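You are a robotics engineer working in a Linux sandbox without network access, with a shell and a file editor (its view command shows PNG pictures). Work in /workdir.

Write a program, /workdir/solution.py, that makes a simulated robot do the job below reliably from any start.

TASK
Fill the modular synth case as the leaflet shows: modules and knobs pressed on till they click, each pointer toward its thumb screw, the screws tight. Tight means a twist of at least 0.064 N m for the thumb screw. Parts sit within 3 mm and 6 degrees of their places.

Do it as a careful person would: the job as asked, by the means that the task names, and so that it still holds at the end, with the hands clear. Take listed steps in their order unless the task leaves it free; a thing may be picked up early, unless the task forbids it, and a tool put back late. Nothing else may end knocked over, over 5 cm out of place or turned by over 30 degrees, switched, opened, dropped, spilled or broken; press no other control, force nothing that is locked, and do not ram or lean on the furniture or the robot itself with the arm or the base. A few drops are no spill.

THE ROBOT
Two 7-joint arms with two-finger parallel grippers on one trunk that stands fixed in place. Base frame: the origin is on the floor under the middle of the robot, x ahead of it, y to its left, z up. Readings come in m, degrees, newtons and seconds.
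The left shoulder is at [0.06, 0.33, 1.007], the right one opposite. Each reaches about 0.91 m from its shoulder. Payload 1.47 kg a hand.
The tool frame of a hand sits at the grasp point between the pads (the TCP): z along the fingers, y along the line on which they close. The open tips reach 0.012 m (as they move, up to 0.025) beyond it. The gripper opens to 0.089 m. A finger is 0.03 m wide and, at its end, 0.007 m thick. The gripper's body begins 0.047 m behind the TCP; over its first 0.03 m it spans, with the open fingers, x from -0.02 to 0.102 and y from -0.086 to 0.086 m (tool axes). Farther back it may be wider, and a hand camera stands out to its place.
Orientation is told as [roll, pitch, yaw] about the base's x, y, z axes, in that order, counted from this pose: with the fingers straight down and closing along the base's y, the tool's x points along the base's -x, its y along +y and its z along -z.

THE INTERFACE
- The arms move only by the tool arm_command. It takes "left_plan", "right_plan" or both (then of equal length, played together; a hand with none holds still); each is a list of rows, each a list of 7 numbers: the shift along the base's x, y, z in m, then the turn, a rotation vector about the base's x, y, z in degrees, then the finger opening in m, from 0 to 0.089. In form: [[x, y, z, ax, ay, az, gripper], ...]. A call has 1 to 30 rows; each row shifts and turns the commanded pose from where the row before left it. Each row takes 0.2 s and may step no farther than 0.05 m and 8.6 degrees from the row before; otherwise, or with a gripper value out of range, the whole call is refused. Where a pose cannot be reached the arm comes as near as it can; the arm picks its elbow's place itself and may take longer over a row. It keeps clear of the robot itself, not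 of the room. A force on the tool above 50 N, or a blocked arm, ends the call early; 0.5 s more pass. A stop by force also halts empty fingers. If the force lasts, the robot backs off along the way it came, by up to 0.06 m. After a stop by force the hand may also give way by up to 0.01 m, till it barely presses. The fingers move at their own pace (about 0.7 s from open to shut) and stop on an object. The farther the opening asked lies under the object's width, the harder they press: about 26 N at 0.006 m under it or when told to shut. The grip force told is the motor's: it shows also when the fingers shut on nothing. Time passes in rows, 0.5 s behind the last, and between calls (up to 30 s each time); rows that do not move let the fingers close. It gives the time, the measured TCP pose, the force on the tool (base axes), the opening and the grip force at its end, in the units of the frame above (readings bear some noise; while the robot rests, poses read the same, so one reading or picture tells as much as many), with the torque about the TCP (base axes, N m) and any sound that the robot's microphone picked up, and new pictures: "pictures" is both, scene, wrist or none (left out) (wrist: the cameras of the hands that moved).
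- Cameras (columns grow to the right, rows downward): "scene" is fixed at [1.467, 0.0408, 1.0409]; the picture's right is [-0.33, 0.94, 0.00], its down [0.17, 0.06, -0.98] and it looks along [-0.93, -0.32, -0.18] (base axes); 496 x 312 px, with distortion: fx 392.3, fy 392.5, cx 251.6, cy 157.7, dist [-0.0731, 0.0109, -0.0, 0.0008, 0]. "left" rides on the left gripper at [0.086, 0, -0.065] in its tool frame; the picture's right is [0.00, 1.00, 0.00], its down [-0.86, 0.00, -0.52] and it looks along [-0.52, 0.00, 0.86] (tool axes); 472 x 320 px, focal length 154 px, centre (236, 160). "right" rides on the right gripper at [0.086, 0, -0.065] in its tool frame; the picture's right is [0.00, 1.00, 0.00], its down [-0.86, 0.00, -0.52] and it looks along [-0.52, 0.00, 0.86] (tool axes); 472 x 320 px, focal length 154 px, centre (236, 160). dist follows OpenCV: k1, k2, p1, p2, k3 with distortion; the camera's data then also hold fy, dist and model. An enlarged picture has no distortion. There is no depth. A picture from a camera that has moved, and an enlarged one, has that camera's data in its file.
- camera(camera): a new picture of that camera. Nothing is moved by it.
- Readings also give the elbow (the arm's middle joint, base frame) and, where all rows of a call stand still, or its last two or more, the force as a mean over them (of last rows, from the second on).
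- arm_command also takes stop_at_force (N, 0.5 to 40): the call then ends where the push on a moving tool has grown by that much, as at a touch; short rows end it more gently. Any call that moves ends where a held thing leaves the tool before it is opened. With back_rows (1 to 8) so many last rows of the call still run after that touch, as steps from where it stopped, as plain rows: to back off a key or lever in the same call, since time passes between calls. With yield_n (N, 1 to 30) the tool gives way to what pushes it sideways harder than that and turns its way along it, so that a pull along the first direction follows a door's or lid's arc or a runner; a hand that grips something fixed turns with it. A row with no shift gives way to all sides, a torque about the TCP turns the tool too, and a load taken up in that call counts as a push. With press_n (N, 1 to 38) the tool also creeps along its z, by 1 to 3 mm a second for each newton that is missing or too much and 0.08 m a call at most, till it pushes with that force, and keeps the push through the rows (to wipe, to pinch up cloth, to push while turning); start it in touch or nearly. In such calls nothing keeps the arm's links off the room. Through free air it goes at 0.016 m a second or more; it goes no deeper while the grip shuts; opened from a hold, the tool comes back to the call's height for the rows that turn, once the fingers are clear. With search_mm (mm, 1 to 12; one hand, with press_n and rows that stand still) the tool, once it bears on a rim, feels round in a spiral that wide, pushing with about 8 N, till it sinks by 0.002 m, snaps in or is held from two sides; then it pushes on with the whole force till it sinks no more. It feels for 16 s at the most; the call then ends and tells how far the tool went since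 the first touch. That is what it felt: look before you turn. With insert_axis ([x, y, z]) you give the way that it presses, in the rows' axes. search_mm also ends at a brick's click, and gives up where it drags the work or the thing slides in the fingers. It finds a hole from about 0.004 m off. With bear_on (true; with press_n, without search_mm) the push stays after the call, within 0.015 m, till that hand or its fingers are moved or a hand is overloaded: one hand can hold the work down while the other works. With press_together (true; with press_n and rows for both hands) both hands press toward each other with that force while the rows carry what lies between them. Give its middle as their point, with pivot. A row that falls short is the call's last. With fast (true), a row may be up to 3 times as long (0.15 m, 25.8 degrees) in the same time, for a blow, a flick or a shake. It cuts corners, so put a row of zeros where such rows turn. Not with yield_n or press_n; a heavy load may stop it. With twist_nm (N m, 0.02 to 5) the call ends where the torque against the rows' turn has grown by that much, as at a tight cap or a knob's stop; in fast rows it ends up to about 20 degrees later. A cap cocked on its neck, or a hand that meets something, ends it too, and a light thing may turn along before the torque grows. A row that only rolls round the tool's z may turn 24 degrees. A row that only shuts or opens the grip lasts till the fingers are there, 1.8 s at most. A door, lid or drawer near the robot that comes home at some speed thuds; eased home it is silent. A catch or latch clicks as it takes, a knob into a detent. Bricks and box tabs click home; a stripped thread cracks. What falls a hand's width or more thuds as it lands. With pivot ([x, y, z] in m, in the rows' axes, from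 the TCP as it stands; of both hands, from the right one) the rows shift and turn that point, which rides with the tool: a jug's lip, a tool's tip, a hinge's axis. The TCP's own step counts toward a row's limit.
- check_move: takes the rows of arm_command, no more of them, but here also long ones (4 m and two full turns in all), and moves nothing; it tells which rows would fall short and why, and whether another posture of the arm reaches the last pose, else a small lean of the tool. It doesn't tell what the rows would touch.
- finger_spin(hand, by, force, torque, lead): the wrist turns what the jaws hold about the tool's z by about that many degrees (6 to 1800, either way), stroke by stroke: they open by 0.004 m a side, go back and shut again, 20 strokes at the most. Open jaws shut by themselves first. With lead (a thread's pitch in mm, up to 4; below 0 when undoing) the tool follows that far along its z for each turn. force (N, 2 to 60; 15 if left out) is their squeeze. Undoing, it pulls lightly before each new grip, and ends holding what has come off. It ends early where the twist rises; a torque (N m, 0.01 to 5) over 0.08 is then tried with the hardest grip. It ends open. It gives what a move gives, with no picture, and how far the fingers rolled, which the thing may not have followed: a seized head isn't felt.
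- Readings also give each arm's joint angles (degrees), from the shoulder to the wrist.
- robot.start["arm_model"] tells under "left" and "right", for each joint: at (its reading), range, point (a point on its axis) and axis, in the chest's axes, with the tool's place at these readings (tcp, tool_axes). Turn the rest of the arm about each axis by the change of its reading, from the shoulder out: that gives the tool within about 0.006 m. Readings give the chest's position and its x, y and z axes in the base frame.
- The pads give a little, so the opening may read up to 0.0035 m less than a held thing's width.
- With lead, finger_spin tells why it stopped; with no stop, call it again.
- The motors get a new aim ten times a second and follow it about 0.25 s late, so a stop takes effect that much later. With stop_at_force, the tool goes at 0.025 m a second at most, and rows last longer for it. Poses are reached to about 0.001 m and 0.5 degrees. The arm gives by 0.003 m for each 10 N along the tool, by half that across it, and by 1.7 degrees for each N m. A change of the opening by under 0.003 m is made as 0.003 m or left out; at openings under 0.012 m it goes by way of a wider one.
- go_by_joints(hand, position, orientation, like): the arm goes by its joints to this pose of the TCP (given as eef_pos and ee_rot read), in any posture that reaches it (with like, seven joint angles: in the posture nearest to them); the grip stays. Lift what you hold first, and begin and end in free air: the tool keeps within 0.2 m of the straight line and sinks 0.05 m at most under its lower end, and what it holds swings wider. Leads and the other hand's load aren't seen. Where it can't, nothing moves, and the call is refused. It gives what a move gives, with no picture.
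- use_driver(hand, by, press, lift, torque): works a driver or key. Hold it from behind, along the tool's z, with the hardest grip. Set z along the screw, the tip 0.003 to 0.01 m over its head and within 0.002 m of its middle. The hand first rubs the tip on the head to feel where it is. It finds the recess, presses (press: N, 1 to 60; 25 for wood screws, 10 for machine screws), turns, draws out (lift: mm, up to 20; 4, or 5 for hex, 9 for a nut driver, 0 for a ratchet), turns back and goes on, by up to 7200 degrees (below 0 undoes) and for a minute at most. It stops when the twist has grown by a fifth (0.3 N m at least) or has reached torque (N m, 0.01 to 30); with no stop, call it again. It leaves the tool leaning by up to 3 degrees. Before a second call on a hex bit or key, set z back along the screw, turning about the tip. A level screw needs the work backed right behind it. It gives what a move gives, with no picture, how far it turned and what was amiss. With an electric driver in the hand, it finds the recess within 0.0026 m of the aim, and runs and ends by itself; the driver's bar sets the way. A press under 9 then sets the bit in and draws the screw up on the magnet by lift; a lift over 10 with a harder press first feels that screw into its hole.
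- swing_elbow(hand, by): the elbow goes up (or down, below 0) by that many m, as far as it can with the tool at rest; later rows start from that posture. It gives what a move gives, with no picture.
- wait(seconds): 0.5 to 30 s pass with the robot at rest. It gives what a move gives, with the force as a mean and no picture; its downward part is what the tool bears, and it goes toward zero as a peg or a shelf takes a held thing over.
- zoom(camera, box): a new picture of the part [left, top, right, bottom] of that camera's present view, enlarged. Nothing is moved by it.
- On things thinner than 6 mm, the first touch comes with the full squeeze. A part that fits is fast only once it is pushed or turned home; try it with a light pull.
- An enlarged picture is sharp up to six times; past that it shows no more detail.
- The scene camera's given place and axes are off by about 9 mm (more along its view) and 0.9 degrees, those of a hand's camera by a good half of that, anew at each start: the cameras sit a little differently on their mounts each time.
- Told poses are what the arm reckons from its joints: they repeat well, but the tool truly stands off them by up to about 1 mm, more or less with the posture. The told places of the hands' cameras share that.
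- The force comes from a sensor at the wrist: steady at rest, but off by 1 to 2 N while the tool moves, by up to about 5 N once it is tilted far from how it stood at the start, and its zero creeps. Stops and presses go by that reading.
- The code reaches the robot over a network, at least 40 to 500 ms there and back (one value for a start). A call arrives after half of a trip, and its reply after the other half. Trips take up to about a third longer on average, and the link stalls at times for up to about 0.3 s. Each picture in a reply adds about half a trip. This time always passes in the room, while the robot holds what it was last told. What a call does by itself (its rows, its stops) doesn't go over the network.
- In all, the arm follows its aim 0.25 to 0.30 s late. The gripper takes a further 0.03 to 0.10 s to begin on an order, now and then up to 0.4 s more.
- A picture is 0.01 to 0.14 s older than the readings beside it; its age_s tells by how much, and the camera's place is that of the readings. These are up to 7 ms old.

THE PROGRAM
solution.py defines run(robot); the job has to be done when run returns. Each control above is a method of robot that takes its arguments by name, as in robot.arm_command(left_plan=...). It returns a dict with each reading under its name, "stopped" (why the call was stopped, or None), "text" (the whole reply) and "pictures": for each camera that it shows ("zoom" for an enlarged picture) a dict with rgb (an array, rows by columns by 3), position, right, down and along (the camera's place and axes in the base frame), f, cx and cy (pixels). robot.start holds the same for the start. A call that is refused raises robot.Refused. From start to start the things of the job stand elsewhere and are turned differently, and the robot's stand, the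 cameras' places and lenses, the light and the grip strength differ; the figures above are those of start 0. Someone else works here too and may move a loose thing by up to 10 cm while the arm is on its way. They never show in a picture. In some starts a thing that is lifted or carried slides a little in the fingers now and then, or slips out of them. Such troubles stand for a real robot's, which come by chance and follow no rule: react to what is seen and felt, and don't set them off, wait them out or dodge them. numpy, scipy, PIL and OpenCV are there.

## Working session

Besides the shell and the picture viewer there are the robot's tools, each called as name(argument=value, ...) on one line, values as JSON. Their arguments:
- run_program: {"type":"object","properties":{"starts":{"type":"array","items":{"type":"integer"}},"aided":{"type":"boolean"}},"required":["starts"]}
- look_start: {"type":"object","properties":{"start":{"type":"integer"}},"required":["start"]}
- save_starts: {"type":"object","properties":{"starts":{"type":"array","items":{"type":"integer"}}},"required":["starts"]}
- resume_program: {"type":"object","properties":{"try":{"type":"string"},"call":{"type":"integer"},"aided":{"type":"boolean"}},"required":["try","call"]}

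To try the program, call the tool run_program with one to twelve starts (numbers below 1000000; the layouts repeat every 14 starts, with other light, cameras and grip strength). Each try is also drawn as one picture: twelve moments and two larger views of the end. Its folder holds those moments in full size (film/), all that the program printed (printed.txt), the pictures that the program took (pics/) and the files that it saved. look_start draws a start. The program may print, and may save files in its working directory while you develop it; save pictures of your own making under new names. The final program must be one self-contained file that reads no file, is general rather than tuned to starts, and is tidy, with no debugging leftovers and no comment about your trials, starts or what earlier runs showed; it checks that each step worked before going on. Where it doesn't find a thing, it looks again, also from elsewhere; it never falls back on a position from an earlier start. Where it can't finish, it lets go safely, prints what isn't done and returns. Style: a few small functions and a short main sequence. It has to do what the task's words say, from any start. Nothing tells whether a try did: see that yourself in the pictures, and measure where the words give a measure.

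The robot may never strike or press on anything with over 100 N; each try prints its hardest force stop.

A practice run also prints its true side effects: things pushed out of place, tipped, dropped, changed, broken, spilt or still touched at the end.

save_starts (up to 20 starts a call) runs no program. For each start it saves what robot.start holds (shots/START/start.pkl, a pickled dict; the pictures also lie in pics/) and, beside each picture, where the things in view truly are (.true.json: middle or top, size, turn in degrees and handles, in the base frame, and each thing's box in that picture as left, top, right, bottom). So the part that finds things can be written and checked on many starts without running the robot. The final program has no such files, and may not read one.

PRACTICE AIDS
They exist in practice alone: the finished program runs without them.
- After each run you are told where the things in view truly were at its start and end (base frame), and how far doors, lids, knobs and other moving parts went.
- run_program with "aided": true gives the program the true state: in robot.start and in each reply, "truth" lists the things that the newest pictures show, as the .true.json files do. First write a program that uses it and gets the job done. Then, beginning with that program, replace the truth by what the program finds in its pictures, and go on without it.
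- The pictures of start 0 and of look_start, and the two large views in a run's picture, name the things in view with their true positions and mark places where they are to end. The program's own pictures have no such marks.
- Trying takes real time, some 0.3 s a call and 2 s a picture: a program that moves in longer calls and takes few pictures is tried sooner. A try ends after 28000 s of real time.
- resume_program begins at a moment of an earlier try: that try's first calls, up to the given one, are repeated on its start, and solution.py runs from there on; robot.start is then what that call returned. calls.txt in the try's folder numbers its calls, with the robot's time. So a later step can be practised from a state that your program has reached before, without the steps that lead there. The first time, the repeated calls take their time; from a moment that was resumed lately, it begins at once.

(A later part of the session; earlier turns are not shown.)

```bash
cd /workdir && cat src/40_plan.py src/45_look.py
```

```text
# ---------------------------------------------------------------- choosing grasps

def faces(name):
    """Where the pads may take a thing: how firmly, a frame with y across them, half sizes along its x and z, and the width."""
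    handle, ends = shift(0, -20, 42), turn(X, 90) @ turn(Y, -90)
    if name in BAYS:
        return [(1, handle, 13, 10, 12), (1, handle @ turn(Z, 90), 6, 10, 26), (1, shift(0, 12, 16) @ turn(X, 90), 17, 20, 32)]
    if name in KNOBS:
        return [(1, shift(z=8.5), 1, 8.5, 20), (.6, shift(z=8.5) @ ends, 5, 5, 17)]
    return [(1, shift(z=6.5), 1, 5.5, 16), (.3, shift(z=2.5) @ ends, 2, 2, 21)]


def face_grasps(name, face, half_x, half_z, width):
    """For each slant of the fingers, the grasps that cover most of a face and keep off the thing and what it rests on."""
    spots = np.array(list(product(np.linspace(-half_x, half_x, 9), [0], np.linspace(-half_z, half_z, 12), [1])))
    hand, tip, floors = hand_shape(width + GAPE), finger_tip(width), np.array([np.eye(4), *rests(name)])[:, 2]
    offsets = np.array([shift(x, 0, z - tip) for x, z in product(range(-20, 21), range(-4, 19))])
    ends = np.c_[hand.corners, np.ones(len(hand.corners))][hand.corners[:, 2] > 10]
    for slant in range(-140, 141, 5 if name in BAYS else 10):
        tools = face @ turn(Y, slant) @ DOWN @ offsets
        x, _, z, _ = (inv(tools) @ face @ spots.T).transpose(1, 0, 2)
        cover = ((abs(x) < 13.5) & (z < tip - 2)).mean(1)
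        cover *= separation(tools[:, None] @ hand.frames[:6], hand.halves[:6], [(SHAPES[name], np.eye(4))]) > 2.5
        worth = cover - .002 * np.hypot(x.mean(1), z.mean(1) - tip + 9)
        clear = (floors @ tools @ ends.T).min(2) > ((2.4, 0, 0) if name in SCREWS else 2.4)
        for k in {np.argmax(worth * a * b) for a in clear.T for b in clear.T}:
            if cover[k] > .3:
                yield tools[k], cover[k] / (1 + (x[k].mean() / 14) ** 2)


@cache
def grasps(name):
    """The tool's poses in the frame of a thing, with the width and the firmness of each; a round face is taken from all sides."""
    found = [(turn(Z, spin) @ tool @ turn(Z, flip), width, firmness * cover)
             for firmness, face, half_x, half_z, width in faces(name) for tool, cover in face_grasps(name, face, half_x, half_z, width)
             for spin in range(0, 180 if half_x == 1 else 1, 15) for flip in (0, 180)]
    return [np.array(column) for column in zip(*found)]


def strain(arm, name, places, things, usable=True):
    """How awkward each grasp is with the thing at each of the places; infinite where it cannot be used."""
    tools, widths, firmness = grasps(name)
    tools = np.array(places)[:, None] @ tools
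    tilt = np.degrees(np.arccos(-tools[..., 2, 2].clip(-1, 1)))
    cost = np.full(tilt.shape, np.inf)
    for width in set(widths):
        tried = usable & (widths == width) & (tilt < 86) & (abs(tools[..., 2, 1]) < .2)
        distinct, index = np.unique(tools[tried].round(4), axis=0, return_inverse=True)
        room, q = (v[index] for v in arm.rate(distinct, width + GAPE, things))
        cramp = (abs(q[:, [2, 4, 6]] / (100, 100, 150)) ** 2).sum(1) + (40 / q[:, 3]) ** 4 + np.exp(-abs(q[:, 5]) / 12)
        cost[tried] = np.where(room > 1.2, 3 / room.clip(1, 12) + cramp, np.inf)
    return cost + (tilt / 45) ** 2 + 1 / firmness + arm.failures * np.random.default_rng(arm.failures).random(cost.shape)


def free_spot(arm, name, shunned=()):
    """The roomiest place that is handy to the arm and lies among the things, so on the table."""
    grid = level_grid(arm.grid.mean((0, 1)), (330, 440), 15).reshape(-1, 3)
    grid = grid[(grid[:, :2] @ arm.bench[:, :2].T + arm.bench[:, 2]).max(1) < -.6 * SHAPES[name].radius]
    frames = np.array([[shift(*point + 8 * Z)] for point in grid])
    room = separation(frames, np.ones((1, 3)), [*arm.things(name, 'table'), *shunned])
    distance = norm((grid - arm.linkage.shoulder)[:, :2], axis=1)
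    return shift(*grid[np.argmax(np.minimum(room - SHAPES[name].radius, 60) - .3 * abs(distance - 540))])


def stages(arm, name, shunned=()):
    """Where a thing may be put down to take it anew: (what it rests on, its pose on that)."""
    spot = inv(arm.places['table']) @ free_spot(arm, name, shunned)
    return [('table', spot @ turn(Z, yaw) @ rest) for rest in rests(name)[:1 if name in SCREWS else 3 if name in BAYS else 2] for yaw in range(0, 360, 30)]


def plan(arm, name, goals, usable=True):
    """The grasp and the seat for the next carry toward a goal, which takes a usable grasp, and whether that seat is a goal."""
    def costs(seats, usable=True):
        return strain(arm, name, [arm.places[base] @ T for base, T in seats], arm.things(name), usable)

    taking = strain(arm, name, [arm.places[name]], arm.things(name))[0]
    seats, onward, staging = goals, costs(goals, usable & np.isfinite(taking)), None
    for _ in range(4 * np.isfinite(taking).any()):
        seat, grasp = np.unravel_index(np.argmin(taking + onward), onward.shape)
        if np.isfinite(taking[grasp] + onward[seat, grasp]):
            return grasp, seats[seat], seats is goals
        if staging is None:
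            seats, onward = stages(arm, name), costs(goals, usable)
            staging = costs(seats)
        onward = staging + (staging + onward.min(0)).min(1, keepdims=True)


def plan_tow(arm, name):
    """The pose of the shut hand with its lowest edge on the top of a far module, and the free way toward the robot."""
    shape, T = SHAPES[name], arm.places[name]
    body = put(T @ shape.frames[0], block(*shape.halves[0]))
    spot = put(T, (0, 10, 15))
    azimuth = heading(spot - arm.linkage.shoulder)
    tools = np.array([lean(azimuth, tilt) for tilt in range(20, 65, 5)])
    for tool in tools:
        tips = put(tool, hand_shape(0).corners)
        tool[:3, 3] = np.r_[spot[:2], body[:, 2].max()] - tips[tips[:, 2] < tips[:, 2].min() + .5].mean(0)
    room, q = arm.rate(tools, 0, arm.things(name))
    ways = np.arange(0, 70, 5)[:, None] * put(turn(Z, azimuth), -X)
    free = separation(np.array([shift(*way) @ T @ shape.frames for way in ways]), shape.halves, arm.things(name, 'table')) > 5
    if room.max() < 2 or not free[2]:
        raise Trouble(f'the {name} is out of reach')
    return tools[np.argmax((room > 2) * np.minimum(q[:, 3], 45))], ways[np.cumprod(free[1:]).sum()]


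def axial_grasps(name, slant):
    """Which grasps have a round thing in the middle of the pads, and slant from its axis by no more than that."""
    things = inv(grasps(name)[0])
    return (things[:, 2, 2] < -np.cos(np.radians(slant))) & (abs((things @ (0, 0, 8, 1))[:, 0]) < 3)


def holes_handy(arm, cases, reach):
    """Whether the upright hand can turn all screws with the case at each of the poses."""
    holes = cases[:, None] @ np.array([shift(x, SCREW_Y, 40) for x in BAYS.values()])
    clear = separation(holes, np.ones((3, 3)), [(SHAPES['leaflet'], arm.places['leaflet'])]) > 45
    return clear & (norm(holes[..., :2, 3] - arm.linkage.shoulder[:2], axis=2).max(1) < reach)


def plan_slide(arm):
    """The poses along the easiest slide of the case that makes its holes handy, and the small things in its way."""
    lengths, rates = np.arange(0, 300, 8), np.array([0, .15, -.15, .3, -.3, .5, -.5])
    ways = np.array([[[shift(*put(turn(Z, a), d * X)) @ arm.places['case'] @ turn(Z, rate * d) for d in lengths]
                      for rate in rates] for a in range(0, 360, 10)])
    cases, size = ways.reshape(-1, 4, 4), ways.shape[:3]
    cost = np.where(holes_handy(arm, cases, SPIN_REACH - 14).reshape(size), lengths * (1 + 3 * abs(rates[:, None])), np.inf)
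    swept = {}
    for name in set(arm.places) - set(arm.bases) - {'case', 'table', 'wall'}:
        gaps = separation(cases[:, None] @ shift(z=22), np.array([[119, 69, 22]]), [(SHAPES[name], arm.places[name])]).reshape(size)
        swept[name] = np.logical_or.accumulate(gaps < np.minimum(12, gaps[..., :1] - .5), 2)
        cost[swept[name]] += 150 if SHAPES[name].radius < 30 else np.inf
    a, rate, end = best = np.unravel_index(cost.argmin(), size)
    if np.isinf(cost[best]):
        raise Trouble('there is no room to draw the case nearer')
    return ways[a, rate, :end + 1], [name for name in swept if swept[name][best]]
# ---------------------------------------------------------------- looking

SURVEY = ((21, 480, 10, (-30, 12)), (3, 480, 10, (-30, 12)), (3, 660, 35, (15,)), (21, 660, 35, (15,)), (39, 660, 35, (15,)),
          (39, 480, 10, (-20, 12)))
LOOSE = ('case', *BAYS, 'block', *KNOBS, *SCREWS)
TOPS = np.array([0, 16, 39.7])
ON_LEVEL, IN_PLACE = (3, 3, .5, .01, .01, 5), (1, 1, .2, .01, .01, 2)
SLIDES = ((0, 0), (3, 0), (6, 0), (0, 7), (0, -7), (4, 12), (4, -12))


def survey(arm):
    """Pictures of the whole workplace, taken from above everything that stands there."""
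    views = []
    for azimuth, radius, tilt, aims in SURVEY:
        arm.travel(shift(*arm.linkage.shoulder) @ turn(Z, azimuth) @ shift(radius, 0, 55) @ lean(0, tilt))
        views += [arm.view((arm.tool @ arm.mount)[:3, 3] + put(turn(Z, azimuth), (aim, 0, -100)), 43) for aim in aims]
    return views


def finger_views(arm):
    """Pictures of the open and of the nearly shut fingers."""
    arm.travel(shift(*arm.linkage.shoulder) @ turn(Z, 45) @ shift(700, 0, -40) @ lean(20, 45))
    arm.grip(WIDEST)
    views = [arm.view(put(arm.tool, (0, y, 4)), 19) for y in (-44, 44)]
    arm.grip(20)
    arm.follow(rest=2)
    views.append(arm.view(put(arm.tool, (0, 0, 19)), 21))
    arm.grip(WIDEST)
    return views


def calibrate(arm, fingers, views, names=()):
    """Corrects the camera's place on the hand, by the fingers and by some things in the views; gives how much higher those are."""
    def scene(x):
        things = [(SHAPES[name], arm.places[name] @ twist(np.r_[u, v, x[6], 0, 0, yaw])) for name, (u, v, yaw) in zip(names, x[7:].reshape(-1, 3))]
        sights = [(view, *view.hand, []) for view in fingers] + [(view, *thing, [view.hand]) for view in views for thing in things]
        return [(view, shape, view.camera @ inv(view.camera @ twist(x[:6])) @ T, others) for view, shape, T, others in sights]

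    reaches = (4, 3, 2, 1.5, 1, .6, .4) if names else (12, 8, 8, 4, 4, 2, 2, 1, 1, .5, .5, .3)
    x, share = align(scene, [5, 5, 5, .4, .4, .4] + [3] * (1 + 3 * len(names)), reaches)
    if share < .35:
        raise Trouble('the camera could not be calibrated')
    arm.mount = arm.mount @ twist(x[:6])
    for view in (*fingers, *views):
        view.camera = view.camera @ twist(x[:6])
    return x[6]


def open_cells(arm, name, grid):
    """The cells on which the middle of a thing may rest: within reach, on a top, and clear of the other things."""
    others = arm.things(name, *arm.riders(name))
    borne, covered = (hidden(grid.reshape(-1, 3) + z * Z, 1e5 * Z, others).reshape(grid.shape[:2]) for z in (-4, 3))
    margin = 1 + 2 * int(6 / norm(grid[0, 1] - grid[0, 0]))
    covered = cv2.dilate(covered.astype(np.uint8), np.ones((margin, margin))) > 0
    return borne & ~covered & (norm((grid - arm.linkage.shoulder)[..., :2], axis=2) < 930)


def pointed(view, T):
    """The pose of a knob, turned about its axis till its pointer lies on the spoke of its top that stands out most."""
    spokes = np.stack([circle(0, 0, 17, radius, 120) for radius in range(3, 9)], 1)
    colours = view.sample(view.pixels(put(T, spokes))).mean(1)
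    narrow, wide = (gaussian_filter1d(colours, width, axis=0, mode='wrap') for width in (2, 8))
    return T @ turn(Z, 3 * norm(narrow - wide, axis=1).argmax() - 90)


def best_fit(arm, name, starts, views, spread=ON_LEVEL, axes=np.eye(4)):
    """The pose that fits best, of those reached from the starts, and the share of its edges that agree."""
    riders, fits = arm.riders(name), []
    parts = [(SHAPES[name], np.eye(4)), *((SHAPES[rider], SEATS[rider][1]) for rider in riders if rider in BAYS)]
    reaches = (2, 1.5, 1, .6) if SHAPES[name].radius < 30 or name in arm.bases else (4, 3, 2, 1, .6)
    around = arm.things(name, *riders, 'table', 'wall') + [(SHAPES[n], arm.tool @ inv(arm.grasp)) for n in {arm.held} - {None, name}]
    for T in starts:
        others = around + [(SHAPES[n], T @ inv(arm.places[name]) @ arm.places[n]) for n in riders if n not in BAYS]
        fits.append(fit(parts, T, views, others, spread, reaches, axes))
        if name in KNOBS and T[2, 2] > .9:
            fits.append(fit(parts, pointed(views[0], fits[-1][0]), views, others, spread, reaches, axes))
    fits.append((None, 0))
    return fits[np.argmax([share + .03 * (rank == 0) for rank, (_, share) in enumerate(fits)])]


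def sightings(arm, name, chart, ways, most, apart=25, free=True):
    """The best scores and poses of a thing in a chart; the case and the block look alike from both ends."""
    found = list(islice(chart.candidates(SHAPES[name], ways, free & open_cells(arm, name, chart.grid), apart), most))
    if name in ('case', 'block'):
        found = [(score, T @ turn(Z, flip)) for score, T in found[:1] for flip in (0, 180)]
    if name == 'block' and name in arm.places:
        found = [(score, T) for score, T in found if T[:3, 0] @ arm.places[name][:3, 0] > 0]
    return found


def ranked(arm, name, views, found):
    """The poses of the sightings, the likeliest first; a screw is too small for its edges to be told in a survey."""
    worth = [score * (1 if name in SCREWS else best_fit(arm, name, [T], views)[1] ** 2) for score, T in found]
    return [found[k][1] for k in np.argsort(worth)[::-1]]


def take_stock(arm, views, names):
    """Finds things that rest on the table, roughly."""
    chart = Chart(views, arm.grid, arm.white)
    before = {name: arm.places.pop(name) for name in names if name in arm.places}
    for name in names:
        if name in before:
            arm.places[name] = before[name]
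        found = sightings(arm, name, chart, rests(name)[:3 if name in BAYS else 1], 1 if name == 'leaflet' else 10)
        for T in ranked(arm, name, views, found)[:1]:
            arm.note(name, best_fit(arm, name, [T], views)[0] if name == 'case' else T)


def close_view(arm, name, side=0):
    """Goes to where the camera looks down on a thing, from some side, and takes a picture of it, if it can get there."""
    shape = SHAPES[name]
    middle = put(arm.places[name], shape.middle)
    azimuth, back = heading(middle - arm.linkage.shoulder), shift(-40, 0, -110 - shape.radius / 3)
    tools = arm.raised([shift(*middle) @ lean(azimuth + a, tilt, side) @ back for tilt in (15, 0, 30, 45, 60) for a in (0, -45)])
    q, good = arm.linkage.solve(tools)
    good &= arm.room(tools, q, arm.opening, arm.things()) > 15
    if good.any():
        arm.travel(tools[good][0])
        return arm.view(middle, shape.radius + 20)


def refit(arm, name, view, spread):
    """Corrects the recorded place of a thing by a view, which has to show it there."""
    T, share = best_fit(arm, name, [arm.places[name]], [view], spread)
    if share < .55:
        raise Trouble(f'the {name} is no longer where it was')
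    arm.note(name, T)


def recognise(arm, name, view):
    """The pose near its recorded place at which a close view shows a thing best, and the share of its edges that agree."""
    shape, T = SHAPES[name], arm.places[name]
    if name in arm.bases:
        return best_fit(arm, name, [T], [view], IN_PLACE)
    tops = arm.grid[0, 0, 2] + TOPS
    middle = np.r_[put(T, shape.middle)[:2], tops[np.argmin(abs(tops - put(T, shape.corners)[:, 2].min()))]]
    grid = level_grid(middle, [shape.radius + 25] * 2, 1 if shape.radius < 30 else 2)
    found = sightings(arm, name, Chart([view], grid, arm.white), rests(name), 5, shape.radius / 12, norm(grid - middle, axis=2) < 30)
    return best_fit(arm, name, [start for _, start in found], [view])


def confirm(arm, name, guesses, sure, fair=.55):
    """Whether a thing is near one of the guessed poses; has a close look at each, from two sides, till it is sure."""
    best = None
    for T in guesses:
        arm.note(name, T)
        for view in filter(None, (close_view(arm, name, side) for side in (0, 60))):
            T, share = recognise(arm, name, view)
            if share > sure:
                arm.note(name, T)
                return True
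            if share > fair:
                best, fair = T, share
    if best is not None:
        arm.note(name, best)
    return best is not None


def guesses(arm, name):
    """Where a loose thing may be: at its recorded place, else at the likeliest spots on the table and on top of the other things."""
    if name in arm.places:
        yield arm.places[name]
    views, found = survey(arm), []
    if arm.failures > 1:
        take_stock(arm, views, [other for other in LOOSE if other not in (*arm.bases, name)])
    for top in TOPS[:1 if name in ('case', 'block') else 3]:
        found += sightings(arm, name, Chart(views, arm.grid + top * Z, arm.white), rests(name), 8)
    yield from ranked(arm, name, views, found)[:5]


def locate(arm, name):
    """Measures the place of a thing, and searches for it where it is not."""
    if name in arm.bases:
        if confirm(arm, name, [arm.places[name]], .55):
            return
        locate(arm, arm.bases[name])
        if confirm(arm, name, [arm.places[name]], .55):
            return
        del arm.bases[name]
    if not confirm(arm, name, guesses(arm, name), .7):
        raise Trouble(f'the {name} was not found')


def check_hold(arm):
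    """Measures how the held thing sits in the fingers; it may have sagged or swung between the pads."""
    shape, T = SHAPES[arm.held], arm.tool @ inv(arm.grasp)
    view = arm.view(put(T, shape.middle), shape.radius + 8)
    pads = arm.tool @ shift(z=18)
    starts = [shift(z=-sag) @ pads @ turn(Y, swing) @ inv(pads) @ T for sag, swing in SLIDES]
    spread = (.2, .3, 3, 1, 2, 3) if arm.held in KNOBS else (3, .3, 3, 1.5, 8, 3)
    T, share = best_fit(arm, arm.held, starts, [view], spread, turn(Z, heading(pads[:3, 1]) - 90))
    if share < .5:
        raise Trouble(f'the {arm.held} does not sit well in the fingers')
    arm.grasp = inv(T) @ arm.tool
```

```bash
cd /workdir && cat src/50_skills.py src/60_main.py; cat dev/trace.py
```

```text
# ---------------------------------------------------------------- handling

def lower(arm, goal, force=3):
    """Goes gently to a pose, and gives how far short of it a touch stopped the hand."""
    stopped = arm.follow(goal, pace=5, rest=2, stop_at_force=force)['stopped']
    if stopped and arm.held and arm.opening < 5:
        raise Trouble(f'the {arm.held} slipped out')
    return norm(gap(arm.tool, goal)[:3]) if stopped else 0


def take(arm, name, grasp):
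    """Takes hold of a thing, after a last look at it from just above."""
    tool, width, _ = (column[grasp] for column in grasps(name))
    arm.travel(arm.places[name] @ tool)
    arm.grip(width + GAPE)
    arm.settle(shift(z=35) @ arm.places[name] @ tool)
    refit(arm, name, arm.view(put(arm.places[name], SHAPES[name].middle), SHAPES[name].radius + 10), IN_PLACE)
    feel = 2.5 * (name in SCREWS and name not in arm.bases)
    if lower(arm, shift(z=-feel) @ arm.places[name] @ tool) > 2.5 + feel:
        raise Trouble(f'the hand met something on its way to the {name}')
    arm.grip(0)
    if not -4.5 < arm.opening - width < 2:
        raise Trouble(f'the fingers did not get the {name}')
    arm.held, arm.grasp = name, tool


def let_go(arm):
    """Eases the arm, opens the fingers a little and rises."""
    arm.follow(rest=3, yield_n=2)
    arm.held = None
    arm.grip(min(arm.opening + GAPE, WIDEST))
    arm.follow(shift(z=25) @ arm.tool, pace=10)


def release(arm, base):
    """Leaves the held thing where it is, resting on the base."""
    arm.note(arm.held, arm.tool @ inv(arm.grasp))
    if base != 'table':
        arm.bases[arm.held] = base
    let_go(arm)


def hover(arm, base, seat):
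    """Brings the held thing over its seat, looks at both, and gives the tool's pose for having it in the seat."""
    above = shift(z=48 if arm.held in BAYS else 24)
    arm.travel(arm.places[base] @ seat @ arm.grasp)
    check_hold(arm)
    arm.settle(above @ arm.places[base] @ seat @ arm.grasp)
    if base != 'table':
        refit(arm, base, arm.view(put(arm.places[base], SHAPES[base].middle), SHAPES[base].radius), IN_PLACE)
        check_hold(arm)
    goal = arm.places[base] @ seat @ arm.grasp
    arm.settle(above @ goal)
    return goal


def set_down(arm, goal):
    """Puts the held thing on the table."""
    if lower(arm, shift(z=-4) @ goal) > 12:
        raise Trouble(f'the {arm.held} did not get down on the table')
    release(arm, 'table')


def tow(arm, name):
    """Draws a module that no grasp reaches toward the robot, with the finger tips on its top."""
    tool, way = plan_tow(arm, name)
    arm.travel(tool)
    arm.grip(0)
    arm.settle(shift(z=12) @ tool)
    if not lower(arm, shift(z=-8) @ tool):
        raise Trouble(f'the fingers missed the {name}')
    arm.follow(shift(z=-3) @ arm.tool, shift(*way - 3 * Z) @ arm.tool, pace=4, stop_at_force=20)
    arm.note(name, shift(*way * .6) @ arm.places[name])
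    let_go(arm)


def deliver(arm, name, goals, usable=True):
    """Takes a thing, setting it down and taking it anew as needed, till it hangs over a goal; gives the tool's pose there."""
    for _ in range(6):
        locate(arm, name)
        carry = plan(arm, name, goals, usable)
        if not carry and name in BAYS:
            tow(arm, name)
            continue
        if not carry:
            raise Trouble(f'no grasp takes the {name} there')
        grasp, (base, seat), last = carry
        take(arm, name, grasp)
        arm.origin = arm.bases.pop(name, 'table')
        arm.move(shift(z=15) @ arm.tool, pace=5)
        goal = hover(arm, base, seat)
        if last:
            return goal
        set_down(arm, goal)
    raise Trouble(f'the {name} was taken anew too often')


def feel(arm, force):
    """Feels round with the held thing till it sinks into its hole."""
    arm.follow(rest=2, press_n=force, search_mm=3, insert_axis=[0, 0, -1])


def recover(arm):
    """After a trouble: puts what is still held back where it was taken, or notes where it fell, and gets clear."""
    arm.follow(rest=2)
    name = arm.held
    if name and name not in arm.bases and arm.opening > 5:
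        arm.move(shift(z=15) @ arm.tool, pace=5)
        arm.travel(arm.places[name] @ arm.grasp)
        lower(arm, shift(z=-4) @ arm.places[name] @ arm.grasp)
        return release(arm, arm.origin)
    if name and name not in arm.bases:
        middle = put(arm.tool @ inv(arm.grasp), SHAPES[name].middle)
        arm.note(name, shift(*middle[:2], arm.grid[0, 0, 2]) @ rests(name)[0])
    let_go(arm)


# ---------------------------------------------------------------- the steps of the job

def snap_on(arm, name):
    """Presses a module into its bay, or a knob on its shaft, till it clicks."""
    base, seat = SEATS[name]
    locate(arm, 'case')
    goal = deliver(arm, name, [(base, seat)], name in BAYS or axial_grasps(name, 45))
    arm.sounds = ''
    on_rim = lower(arm, goal) > (18 if name in BAYS else 8.5)
    for force in (25, 32):
        if on_rim:
            feel(arm, force)
        if 'snap' not in arm.sounds:
            arm.follow(shift(z=-40) @ goal, pace=4, stop_at_force=force)
        on_rim = 'snap' not in arm.sounds
    if on_rim:
        raise Trouble(f'the {name} did not click')
    release(arm, base)


def check_seat(arm, name):
    """Looks whether a part is in its seat, and gives by how much it is turned there."""
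    base, seat = SEATS[name]
    locate(arm, 'case')
    arm.note(name, arm.places[base] @ seat)
    if not confirm(arm, name, [arm.places[name]], .55):
        del arm.bases[name]
        raise Trouble(f'the {name} is not in its seat')
    return gap(arm.places[base] @ seat, arm.places[name])[5]


def stand(arm, name):
    """Stands a screw in a free hole of the block, the farthest first, so that it can be taken from above."""
    locate(arm, 'block')
    taken = [put(inv(arm.places['block']) @ arm.places[other], (0, 0, 0))[0] for other in arm.riders('block')]
    holes = [shift(x, 0, 16) for x in (-36, 0, 36) if all(abs(x - other) > 18 for other in taken)]
    holes.sort(key=lambda hole: -norm((arm.places['block'] @ hole)[:3, 3] - arm.linkage.shoulder))
    hole = holes[arm.failures // 2 % len(holes)]
    goal = deliver(arm, name, [('block', hole @ shift(z=-3) @ turn(Z, a) @ turn(Y, 5) @ shift(z=4)) for a in range(0, 360, 15)])
    if lower(arm, goal) > 3:
        raise Trouble(f'the {name} did not get into the block')
    release(arm, 'block')
    arm.note(name, arm.places['block'] @ hole)


def bring_case(arm):
    """Draws the case by a module's handle till the upright hand reaches all screw holes."""
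    for _ in range(6):
        locate(arm, 'case')
        if holes_handy(arm, arm.places['case'][None], SPIN_REACH)[0]:
            return
        way, blockers = plan_slide(arm)
        for name in blockers:
            set_down(arm, deliver(arm, name, stages(arm, name, [(SHAPES['case'], T) for T in way[::-2]])[:12]))
        seat = inv(way[0]) @ arm.places['noise']
        cost = strain(arm, 'noise', way[:1] @ seat, arm.things('noise'))
        cost += strain(arm, 'noise', way[-1:] @ seat, arm.things('case', *arm.riders('case')))
        if np.isinf(cost.min()):
            raise Trouble('no grasp draws the case')
        take(arm, 'noise', cost.argmin())
        arm.move(*way[1:] @ inv(way[0]) @ arm.tool, pace=9, rest=3)
        arm.note('case', arm.tool @ inv(arm.grasp) @ inv(seat))
        let_go(arm)
    raise Trouble('the case did not come near enough')


def fasten(arm, name):
    """Screws a thumb screw into its module till it is tight."""
    base, seat = SEATS[name]
    if name not in arm.bases:
        stand(arm, name)
    locate(arm, 'case')
    goal = deliver(arm, name, [(base, seat @ turn(Z, a)) for a in range(0, 360, 30)], axial_grasps(name, 1))
    if lower(arm, goal) > 7:
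        feel(arm, 8)
        if gap(goal, arm.tool)[2] > 6.3:
            raise Trouble(f'the {name} did not find its hole')
    for _ in range(5):
        stopped = arm.do('finger_spin', hand='right', by=1800, lead=.7, torque=.1)['stopped']
        if 'rose to the torque' in str(stopped):
            arm.asked = arm.opening
            return release(arm, base)
        if arm.opening < 5:
            break
    raise Trouble(f'the {name} did not get tight')
# ---------------------------------------------------------------- the job

def get_ready(arm):
    """Parks the left hand, calibrates the camera, and finds the table and what stands on it."""
    shoulder = arm.linkage.shoulder
    step = (np.array([.35, .45, 1.1]) - arm.robot.start['left_eef_pos']) / 16
    arm.robot.arm_command(left_plan=[[*step.tolist(), 0, 0, 0, WIDEST / 1000]] * 16)
    arm.places['table'] = shift(z=shoulder[2] - 80)
    arm.follow(pose(put(shift(*shoulder) @ turn(Z, 21), (480, 0, 55)), arm.tool[:3, :3]))
    fingers, views = finger_views(arm), survey(arm)
    calibrate(arm, fingers, views)
    arm.white, arm.grid = white_of(views), level_grid(shoulder + (620, 170, 0), (330, 440), 2.5)
    arm.grid[..., 2] = arm.places['table'][2, 3] = table_height(views, arm.grid)
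    take_stock(arm, views, ('leaflet', *LOOSE))
    arm.places['wall'] = shift(*arm.places['leaflet'][:3, 3]) @ turn(Z, 90 * round(heading(arm.places['leaflet'][:, 0]) / 90))
    arm.grid[..., 2] = arm.places['table'][2, 3] = arm.places['case'][2, 3] + calibrate(arm, fingers, views, ('case', 'block'))
    arm.bench = ConvexHull(np.vstack([put(arm.places[name], SHAPES[name].corners) for name in LOOSE if name in arm.places])[:, :2]).equations


def insist(arm, step, *arguments):
    """Does a step, and does it anew after a trouble."""
    for arm.failures in range(7):
        try:
            if arm.failures:
                recover(arm)
            return step(arm, *arguments)
        except Trouble as trouble:
            last = trouble
    raise last


def mount(arm, name):
    """Puts a part in its seat, unless it is there, and checks it."""
    if arm.bases.get(name) != SEATS[name][0]:
        (fasten if name in SCREWS else snap_on)(arm, name)
    check_seat(arm, name)


def run(robot):
    arm = Arm(robot)
    get_ready(arm)
    for name in BAYS:
        insist(arm, mount, name)
    for name in SCREWS:
        insist(arm, stand, name)
    insist(arm, bring_case)
    for name in (*SCREWS, *KNOBS):
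        insist(arm, mount, name)


# ---- development tracing
import time as _time, traceback as _tb, pickle as _pickle
np.set_printoptions(precision=1, suppress=True, linewidth=220)
_S = dict(n=0, calls=0, clock=0, log=[], ims=[])
def _say(*a): _S['log'].append(f"[{_S['calls']} t{_S['clock']:.0f}] " + ' '.join(str(v) for v in a))
class _Robot:
    def __init__(s, r): s._r = r; s.start = r.start; s.Refused = r.Refused
    def __getattr__(s, k):
        f = getattr(s._r, k)
        def g(**a):
            _S['calls'] += 1
            r = f(**a); _S['clock'] = r.get('clock', _S['clock'])
            opts = {n: v for n, v in a.items() if 'plan' not in n}
            if k != 'zoom' and (r.get('stopped') or r.get('heard') or k != 'arm_command' or 'press_n' in a or 'yield_n' in a or max(map(abs, r['right_contact_force'])) > 5):
                _say('  *', k, opts, '| stop:', (r.get('stopped') or '').replace('(right hand)', '').replace('the force on the tool changed by as much as was asked', 'touch').split('; the commanded')[0], '| heard:', r.get('heard'), 'F', r.get('right_contact_force'), 'T', r.get('right_torque'), 'p', r.get('right_eef_pos'), 'w', r.get('right_gripper_width'), 'q', r.get('right_joint angles'),
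                     {n: v for n, v in r.items() if not n.startswith(('left', 'right', 'chest', 'stopped')) and n not in ('text', 'pictures', 'clock', 'stopped', 'heard', 'truth')})
            return r
        return g
def _wrap(name):
    f = globals()[name]
    def g(arm, *a, **k):
        _say(name, *[v if isinstance(v, (str, int, float, np.integer)) else '' for v in a], 'q', arm.joints.round())
        try: return f(arm, *a, **k)
        except Trouble as e:
            if not hasattr(e, 'told'): _say('!! TROUBLE', e); e.told = 1; _S.setdefault('troubles', []).append(f"[{_S['calls']}] {str(e).replace('(right hand)', '').split('; the comm')[0]}")
            raise
    globals()[name] = g
for _n in ('survey', 'locate', 'set_down', 'let_go', 'snap_on', 'fasten', 'stand', 'bring_case', 'tow', 'recover', 'check_seat'):
    if _n in globals(): _wrap(_n)
_best_fit = best_fit
def best_fit(arm, name, starts, views, *a, **k):
    T, share = _best_fit(arm, name, starts, views, *a, **k)
    ref = arm.tool @ inv(arm.grasp) if name == arm.held else arm.places.get(name)
    _S['n'] += 1
    if T is None: _say('  fit', _S['n'], name, 'no candidate')
    else: _say('  fit', _S['n'], name, 'held' * (name == arm.held), f'{share:.2f}', put(T, SHAPES[name].middle), 'd', '' if ref is None else gap(ref @ shift(*SHAPES[name].middle), T @ shift(*SHAPES[name].middle)))
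    if len(views) == 1:
        v = views[0]; im = np.ascontiguousarray(v.rgb.astype(np.uint8))
        if T is not None:
            for u, w in v.pixels(put(T, outline(SHAPES[name], T, v.camera[:3, 3], [v.hand])[:, 0])):
                if abs(u) < 3000 and abs(w) < 3000: cv2.circle(im, (int(u * 8), int(w * 8)), 7, (255, 0, 255), -1, cv2.LINE_AA, 3)
        cv2.putText(im, f"{_S['n']} {name} {share:.2f}", (4, 16), 0, .55, (255, 255, 0), 2)
        _S['ims'].append(dict(n=_S['n'], name=name, jpg=cv2.imencode('.jpg', im[..., ::-1])[1], raw=cv2.imencode('.jpg', v.rgb.astype(np.uint8)[..., ::-1], [1, 95])[1], f=v.f, centre=v.centre, camera=v.camera, tool=arm.tool, opening=arm.opening,
                              T=T, starts=list(starts), args=a, places=dict(arm.places), held=arm.held, grasp=arm.grasp, white=arm.white, share=share))
    return T, share
_plan = plan
def plan(arm, name, goals, *a, **k):
    t = _time.time()
    r = _plan(arm, name, goals, *a, **k)
    if not r: _say('plan', name, 'none'); return r
    g, (base, seat), last = r
    G, w, c = [v[g] for v in grasps(name)]; A = arm.places[name] @ G; B = arm.places[base] @ seat @ G
    tl = lambda T: round(np.degrees(np.arccos(np.clip(-T[2, 2], -1, 1))))
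    _say('plan', name, f'w{w:.0f} c{c:.2f} t{tl(A)}@{heading(A[:3,2]):.0f} > t{tl(B)}@{heading(B[:3,2]):.0f}', base, B[:3, 3], last, f'{_time.time() - t:.1f}s')
    return r
_Arm = Arm
class Arm(_Arm):
    def __init__(s, r): super().__init__(r); _S['arm'] = s
_survey = survey
def survey(arm):
    views = _survey(arm)
    _S.setdefault('surveys', []).append(dict(call=_S['calls'], views=views))
    return views
_check_seat = check_seat
def check_seat(arm, name):
    r = _check_seat(arm, name); b, S = SEATS[name]
    _S.setdefault('seats', {})[name] = gap(arm.places[b] @ S, arm.places[name])[[0, 1, 5]].round(1).tolist()
    return r
def _post(arm): pass
_run = run
def run(robot):
    try: _run(_Robot(robot)); _post(_S['arm'])
    except Exception as e:
        _say(_tb.format_exc()); print('EXC', repr(e)[:200])
    print(_S.get('seats'))
    print('troubles:', _S.get('troubles'), 'clock', _S['clock'], 'calls', _S['calls'])
    open('trace.txt', 'w').write('\n'.join(_S['log']) + '\n')
    _pickle.dump(_S['ims'], open('ims.pkl', 'wb'))
    _pickle.dump([dict(call=s['call'], views=[dict(raw=cv2.imencode('.jpg', v.rgb.astype(np.uint8)[..., ::-1], [1, 95])[1], f=v.f, centre=v.centre, camera=v.camera, tool=v.hand[1], opening=88) for v in s['views']]) for s in _S.get('surveys', [])], open('surveys.pkl', 'wb'))
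```

```bash
cd /workdir && for f in dev/t2.py dev/t5.py dev/tr.sh dev/sub.py dev/post1.py dev/t4.py dev/data.py dev/ims.py dev/surv.py dev/show.py; do echo "#### $f"; cat $f; done; ls runs | tail -20; ls dev; df -h . | tail -1
```

```text
#### dev/t2.py
from surv import *
# assembly fit versus single fits, in the views of the case
def state(i,s):
    arm=Arm(FakeRobot(0));arm.places=dict(i['places']);arm.tool=i['tool'];arm.held=i['held'];arm.grasp=i['grasp'];arm.white=i['white'];arm.opening=i['opening']
    arm.grid=level_grid(arm.linkage.shoulder+(620,170,0),(330,440),2.5);arm.grid[...,2]=arm.places['table'][2,3]
    for n,(b,S) in SEATS.items():
        if n in arm.places and n!=arm.held and near(arm.places[n],arm.places[b]@S,6,8 if n not in SCREWS else 400): arm.bases[n]=b
    return arm
if __name__=='__main__':
  for run,s in [(19,4),(19,9),(19,10),(19,12),(19,13),(17,2),(17,7)]:
    I=ims(run,s)
    for i in I.values():
        arm=state(i,s)
        if i['name']=='case' and not i['held'] and len([b for b in BAYS if b in arm.bases])==3:
            v=view_of(i);T,share=best_fit(arm,'case',[i['T']],[v]);arm.note('case',T)
            out=[]
            for m in BAYS:
                arm.places[m]=T@SEATS[m][1]
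                M,sh=best_fit(arm,m,[T@SEATS[m][1]],[v],(1,1,.01,.01,.01,1))
                out.append((gap(SEATS[m][1],inv(T)@M)[[0,1,5]].round(1).tolist(),round(sh,2)))
            print(run,s,i['n'],round(share,2),gap(i['T'],T).round(1),out)
#### dev/t5.py
from t2 import *
I=ims(20,8)
arm=state(I[239],8);arm.bases.update({'screw 1':'block','screw 2':'block'})
for call,views in surveys(20,8):
    T,sh=best_fit(arm,'leaflet',[arm.places['leaflet']],views,(20,20,.5,.01,.01,5))
    T,sh=best_fit(arm,'leaflet',[T],views,(20,20,.5,.01,.01,5))
    print(call,gap(arm.places['leaflet'],T).round(1),round(sh,2))
name='screw 3';arm.places[name]=I[239]['T']
G,w,f=grasps(name)
taking=strain(arm,name,[arm.places[name]],arm.things(name))[0]
ok=np.isfinite(taking);print(ok.sum(),np.unique(np.c_[np.degrees(np.arccos(-G[ok,2,2])).round(),w[ok],f[ok].round(2)],axis=0))
st=stages(arm,name);c=strain(arm,name,[arm.places[b]@T for b,T in st],arm.things(name))
ok=np.isfinite(c).any(0);print(ok.sum(),np.unique(np.c_[np.degrees(np.arccos(-G[ok,2,2])).round(),w[ok],f[ok].round(2)],axis=0).tolist())
#### dev/tr.sh
#!/bin/bash
# tr.sh run start from to [width]
grep -v "^ " runs/$(printf %03d $1)_start$2/trace.txt | awk -v a=$3 -v b=$4 '{n=substr($1,2)+0; if (n>=a && n<=b) print}' | sed 's/  */ /g; s/| heard: None //; s/| stop: |//; s/ {}$//; s/arm_command//' | cut -c1-${5:-230}
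#### dev/sub.py
def sub(f,a,b,n=1):
    f='/workdir/src/'+f if '/' not in f else f
    s=open(f).read(); assert s.count(a)>=1,(f,a); open(f,'w').write(s.replace(a,b) if n==0 else s.replace(a,b,n))
def put_def(f,name,text):
    """replace a top-level def or method"""
    import re
    f='/workdir/src/'+f; s=open(f).read()
    m=re.search(r'^( *)def '+name+r'\(',s,re.M); assert m,(f,name)
    ind=m.group(1); e=re.search(r'\n+(?=^'+ind+r'[^\s]|^[^\s]|\Z)',s[m.end():],re.M)
    open(f,'w').write(s[:m.start()]+text.strip('\n')+s[m.end()+e.start():])
#### dev/post1.py

def _regrip(arm, name, slant):
    cost = strain(arm, name, [arm.places[name]], arm.things(name), axial_grasps(name, slant))[0]
    take(arm, name, cost.argmin())
def _post(arm):
    name = 'screw 2'
    _regrip(arm, name, 1)
    A = arm.tool; r0 = arm.follow(rest=3)
    r = arm.follow(arm.tool @ turn(Z, 20), pace=1, twist_nm=.09)
    print('screw twist', r['stopped'], gap(A, arm.tool)[5].round(1), r0['right_torque'], r['right_torque'], r.get('heard'))
    let_go(arm)
    name = 'blue knob'
    print('before', check_seat(arm, name).round(1))
    _regrip(arm, name, 1)
    A = arm.tool; r0 = arm.follow(rest=3)
    r = arm.follow(arm.tool @ turn(Z, 12), pace=1, twist_nm=.06)
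    print('knob twist', r['stopped'], gap(A, arm.tool)[5].round(1), r0['right_torque'], r['right_torque'], r.get('heard'))
    let_go(arm)
    print('after', check_seat(arm, name).round(1))
    name = 'red knob'
    _regrip(arm, name, 1)
    A = arm.tool
    r = arm.follow(shift(z=14) @ arm.tool, pace=1, stop_at_force=8)
    print('knob pull', r['stopped'], gap(A, arm.tool)[2].round(1), r['right_contact_force'], r.get('heard'))
    arm.follow(A, pace=2, stop_at_force=25)
    let_go(arm)
#### dev/t4.py
from surv import *
L=[]
for d in sorted(glob.glob('/workdir/runs/01[5679]_*/ims.pkl')):
    for i in pickle.load(open(d,'rb')):
        if i['name'] in SCREWS and not i['held'] and i['T'] is not None and abs(i['T'][2,2])<.3: L.append((i['share'],d[14:25],i))
L.sort(key=lambda l:l[0])
print(np.array([l[0] for l in L]))
S=[l for l in L if l[0]>.44][:30]
out=[]
for sh,d,i in S:
    v=view_of(i);im=crop(v,put(i['T'],(0,0,3)),80,2,.8,[put(i['T'],outline(SHAPES['screw 1'],i['T'],v.camera[:3,3])[:,0])]).copy()
    cv2.putText(im,f"{d} {i['n']} {sh:.2f}",(4,16),0,.5,(255,255,0),2);out.append(im)
write(out,6)
#### dev/data.py
from lib import *
def truths(s):
    seen={}
    for c in ['scene','left','right']:
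        for t in json.load(open(f'/workdir/shots/{s}/pics/000_{c}.true.json'))['things']:
            seen[(t['name'],tuple(t['centre']))]=t
    return list(seen.values())
def places_of(tr):
    P={'table':shift(z=730)};k=0
    for t in tr:
        c=np.array(t['centre'])*1000;n=t['name'];yaw=t['yaw']
        if 'leaflet' in n:
            L=shift(*c[:2],730)@turn(Z,yaw)@shift(y=-97);P['leaflet']=L@turn(X,56);P['wall']=shift(*L[:3,3])@turn(Z,180)
        elif 'case' in n: P['case']=shift(*c[:2],730)@turn(Z,yaw)
        elif n.endswith('module'):
            if t['tilt']<10: P[n.split()[0]]=shift(*c[:2],730)@turn(Z,yaw)
            else: P[n.split()[0]]=shift(*c)@turn(Z,yaw)@turn(Y,-t['tilt'])@shift(z=-26)
        elif 'knob' in n: P[n]=shift(*c[:2],730)@turn(Z,yaw)
        elif n=='thumb screw':
            k+=1;P[f'screw {k}']=shift(*c)@turn(Z,yaw)@turn(Y,90)@shift(z=-2.5)
        elif n=='screw block': P['block']=shift(*c[:2],730)@turn(Z,yaw)
    return P
def load(s):
    f=glob.glob(f'/workdir/runs/01[23]_start{s}/log.pkl')[0]
    return pickle.load(open(f,'rb'))
def plan_image(P,extra=()):
    im=np.full((620,760,3),255,np.uint8)
    def px(p): return np.c_[240-p[:,1],980-p[:,0]].round().astype(np.int32)
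    col={'case':(90,60,30),'oscillator':(0,0,255),'noise':(0,160,0),'filter':(255,0,0),'blue knob':(0,0,255),'red knob':(255,0,0),'block':(200,150,50),'leaflet':(150,150,150)}
    for r in (600,700,800): cv2.circle(im,(570,920),r,(220,220,220),1)
    cv2.line(im,(0,575),(760,575),(0,0,0),1)
    for n,T in P.items():
        if n in('table','wall'): continue
        S=SHAPES[n]
        for F,h in zip(S.frames,S.halves):
            c=put(T@F,np.array(list(product(*zip(-h,h)))))
            cv2.polylines(im,[cv2.convexHull(px(c))],True,col.get(n,(0,0,0)),1,cv2.LINE_AA)
        if n in BAYS: cv2.circle(im,tuple(px(put(T,[(0,56,32)]))[0].tolist()),3,(0,0,0),-1)
        if n=='case':
            for x in BAYS.values(): cv2.circle(im,tuple(px(put(T,[(x,56,32)]))[0].tolist()),3,(0,0,0),-1)
    return im
def cal(D):
    L=[l for l in D['log'] if l['tag']=='fing'];M=L[0]['mount']
    views=[View(l,M,(hand_shape(l['opening']),np.eye(4))) for l in L]
    x,share=align(lambda x:[(v,v.hand[0],M@inv(M@twist(x)),[]) for v in views],[5]*3+[.3]*3,(12,8,8,4,4,2,2,1,1,.5,.5,.3,.3))
    return M@twist(x)
def views_of(D,M,tag):
    return [View(l,l['tool']@M,(hand_shape(round(l['opening'],1)),l['tool'])) for l in D['log'] if l['tag']==tag or l['tag'][0]==tag]
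class FakeRobot:
    def __init__(s,n): s.start=pickle.load(open(f'/workdir/shots/{n}/start.pkl','rb'))
def fake(n):
    arm=Arm(FakeRobot(n));arm.places=places_of(truths(n));arm.grid=level_grid((680,-160,730),(330,440),2.5)
    arm.bench=ConvexHull(np.vstack([put(T,SHAPES[k].corners)[:,:2] for k,T in arm.places.items() if k not in('wall','table','leaflet')])).equations
    return arm
def describe(arm,name,g,seat):
    G,w,c=[v[g] for v in grasps(name)];A=arm.places[name]@G;B=arm.places[seat[0]]@seat[1]@G
    tl=lambda T:round(np.degrees(np.arccos(np.clip(-T[2,2],-1,1))))
    return f'w{w:.0f} c{c:.1f} t{tl(A)}>{tl(B)}@{heading(B[:3,2]):.0f} {seat[0]}'
#### dev/ims.py
from data import *
def ims(run,s): return {i['n']:i for i in pickle.load(open(f'/workdir/runs/{run:03d}_start{s}/ims.pkl','rb'))}
def view_of(i):
    rgb=cv2.imdecode(i['raw'],1)[...,::-1]
    return View(dict(rgb=rgb,f=i['f'],cx=i['centre'][0]+.5,cy=i['centre'][1]+.5),i['camera'],(hand_shape(round(i['opening'],1)),i['tool']))
def crop(v,P,half=110,k=3,gamma=.7,sets=()):
    im=overlay(v,sets,k,gamma);u,w=((v.pixels(P)+.5)*k).astype(int)
    im=np.pad(im,((half*k,)*2,(half*k,)*2,(0,0)))
    return im[w:w+2*half*k,u:u+2*half*k]
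def write(ims,n): cv2.imwrite('/workdir/pics/a.png',tile([i[...,::-1] for i in ims],n))
#### dev/surv.py
from ims import *
import os
def cam_of(j):
    axes=Rotation.from_matrix(np.transpose([j['right'],j['down'],j['along']])).as_matrix()
    return pose(np.multiply(j['position'],1000),axes)
def surv(run,s,first=10,n=9):
    d=f'/workdir/runs/{run:03d}_start{s}/'
    I=ims(run,s);i=I[min(I)];M=inv(i['tool'])@i['camera']
    arm=Arm(FakeRobot(s)) if os.path.exists(f'/workdir/shots/{s}') else Arm(FakeRobot(0))
    M0=arm.mount
    fs=[f for f in sorted(glob.glob(d+'pics/*_zoom.json')) if int(os.path.basename(f).split('_')[0])>=first][:n]
    views=[]
    for f in fs:
        j=json.load(open(f));tool=cam_of(j)@inv(M0);j['rgb']=cv2.imread(f[:-4]+'png')[...,::-1]
        views.append(View(j,tool@M,(hand_shape(88),tool)))
    arm.mount=M;arm.white=i['white'];arm.places=dict(i['places'])
    arm.grid=level_grid(arm.linkage.shoulder+(620,170,0),(330,440),2.5);arm.grid[...,2]=arm.places['table'][2,3]
    return arm,views
if __name__=='__main__':
    arm,views=surv(int(sys.argv[1]),int(sys.argv[2]),int(sys.argv[3]),int(sys.argv[4]))
    write([v.rgb.astype(np.uint8) for v in views],3)
def survey_calls(run,s):
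    """call numbers of the first survey's zooms"""
    z=[int(l.split()[0]) for l in open(f'/workdir/runs/{run:03d}_start{s}/calls.txt') if 'zoom' in l]
    return z[3:12]
def first_survey(run,s):
    arm,views=surv(run,s,0,12)
    return arm,views[3:]
def surveys(run,s): return [(S['call'],[view_of(v) for v in S['views']]) for S in pickle.load(open(f'/workdir/runs/{run:03d}_start{s}/surveys.pkl','rb'))]
#### dev/show.py
import sys,pickle,cv2,glob,numpy as np
sys.path.insert(0,'/workdir/dev')
from viz import tile
ims=[]
args=sys.argv[1:]
run=None
for a in args:
    if a.startswith('r'):
        run=pickle.load(open(glob.glob(f'/workdir/runs/{int(a[1:]):03d}_*/ims.pkl')[0],'rb')) if '_' not in a else pickle.load(open(f'/workdir/runs/{int(a[1:].split("_")[0]):03d}_start{a.split("_")[1]}/ims.pkl','rb'))
    else:
        lo,hi=(map(int,a.split(':')) if ':' in a else (int(a),int(a)))
        ims+=[cv2.imdecode(i['jpg'],1) for i in run if lo<=i['n']<=hi]
cv2.imwrite('/workdir/pics/a.png',tile(ims[:20],min(4,len(ims))))
015_start8
016_start11
016_start8
017_start12
017_start13
017_start2
017_start7
018_start2
019_start10
019_start12
019_start13
019_start4
019_start5
019_start9
020_start0
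020_start1
020_start3
020_start5
020_start6
020_start8
base.py
data.py
e1.py
e10.py
e2.py
e3.py
e4.py
e5.py
e6.py
e7.py
e8.py
e9.py
fit.py
ims.py
joint.pkl
kin.py
lib.py
post1.py
show.py
sub.py
surv.py
t.py
t1.py
t2.py
t3.py
t4.py
t5.py
t_cal.py
t_joint.py
t_lay.py
t_plan.py
t_screw.py
tr.sh
trace.py
viz.py
x_arm.py
/dev/vda        252G  2.5G   79G   4% /
```

```bash
cd /workdir && grep -n "finger_spin" runs/020_start3/trace.txt | head -3 | cut -c1-100; n=$(grep "shut on nothing" runs/020_start3/trace.txt | head -1 | sed 's/^\[\([0-9]*\).*/\1/'); echo $n; dev/tr.sh 20 3 $((n-12)) $((n+1)) 330; ls runs/020_start0; cat runs/020_start0/printed.txt | cut -c1-400
```

```text
230:[331 t686]   * finger_spin {'hand': 'right', 'by': 1800, 'lead': 0.7, 'torque': 0.1} | stop:  | 
231:[332 t761]   * finger_spin {'hand': 'right', 'by': 1800, 'lead': 0.7, 'torque': 0.1} | stop: the
249:[362 t821]   * finger_spin {'hand': 'right', 'by': 1800, 'lead': 0.7, 'torque': 0.1} | stop: the
362
[354 t794] fit 131 screw 2 held 0.88 [665.9 -66.4 795.3] d [-0.1 -0.1 0.6 -0.2 -0. 0.5]
[356 t796] fit 132 noise 0.56 [ 666.7 -123.8 763.5] d [-0.1 -0.9 0.1 -0. 0. -0.2]
[357 t796] fit 133 screw 2 held 0.88 [665.8 -66.9 796.1] d [ 0. -0. 0. -0.1 -0. 0.6]
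[361 t801] *  {'stop_at_force': 3} | stop: stopped in row 6 : touch F [1.0, 1.5, -3.8] T [-0.06, 0.12, 0.0] p [0.6658, -0.0676, 0.8015] w 0.016 q [19.8, 47.9, 5.4, 74.4, -4.8, 57.6, -3.5]
[362 t821] * finger_spin {'hand': 'right', 'by': 1800, 'lead': 0.7, 'torque': 0.1} | stop: the grip shut on nothing F [0.9, 0.1, 0.1] T [-0.02, 0.12, 0.0] p [0.6658, -0.0689, 0.803] w 0.0 q [19.2, 47.3, 6.1, 75.4, -5.7, 57.0, -3.0] {'fingers rolled': 180.0, 'strokes': 2}
[362 t821] !! TROUBLE the screw 2 did not get tight
[362 t821] recover q [19. 47. 6. 75. -6. 57. -3.]
[363 t822] let_go q [19. 47. 6. 75. -6. 57. -3.]
calls.txt
film
film.png
ims.pkl
pics
printed.txt
solution.py
surveys.pkl
trace.txt
screw twist stopped in row 3 (right hand): the torque grew by the amount asked; the commanded pose is now the measured one -2.1 [0.0, -0.03, 0.05] [0.0, -0.05, 0.0] None
before -6.3
knob twist stopped in row 3 (right hand): the torque grew by the amount asked; the commanded pose is now the measured one -0.6 [-0.03, -0.05, 0.02] [-0.02, -0.02, 0.02] pop
after -6.5
knob pull stopped in row 7 (right hand): the force on the tool changed by as much as was asked; the commanded pose now lies on the row's line, as far along as the tool got 0.2 [-1.0, 0.4, -0.5] None
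{'oscillator': [0.2, 0.2, -0.0], 'noise': [-0.2, 0.0, -0.2], 'filter': [-0.3, -0.3, 0.0], 'screw 1': [0.6, 0.4, -0.0], 'screw 2': [0.8, 1.5, -0.2], 'screw 3': [0.8, 0.4, -0.2], 'blue knob': [0.9, 0.1, -6.5], 'red knob': [0.8, -0.1, 1.5]}
troubles: ['[69] go_by_joints was refused: it found no way there; nothing moved'] clock 1293.0 calls 472
```

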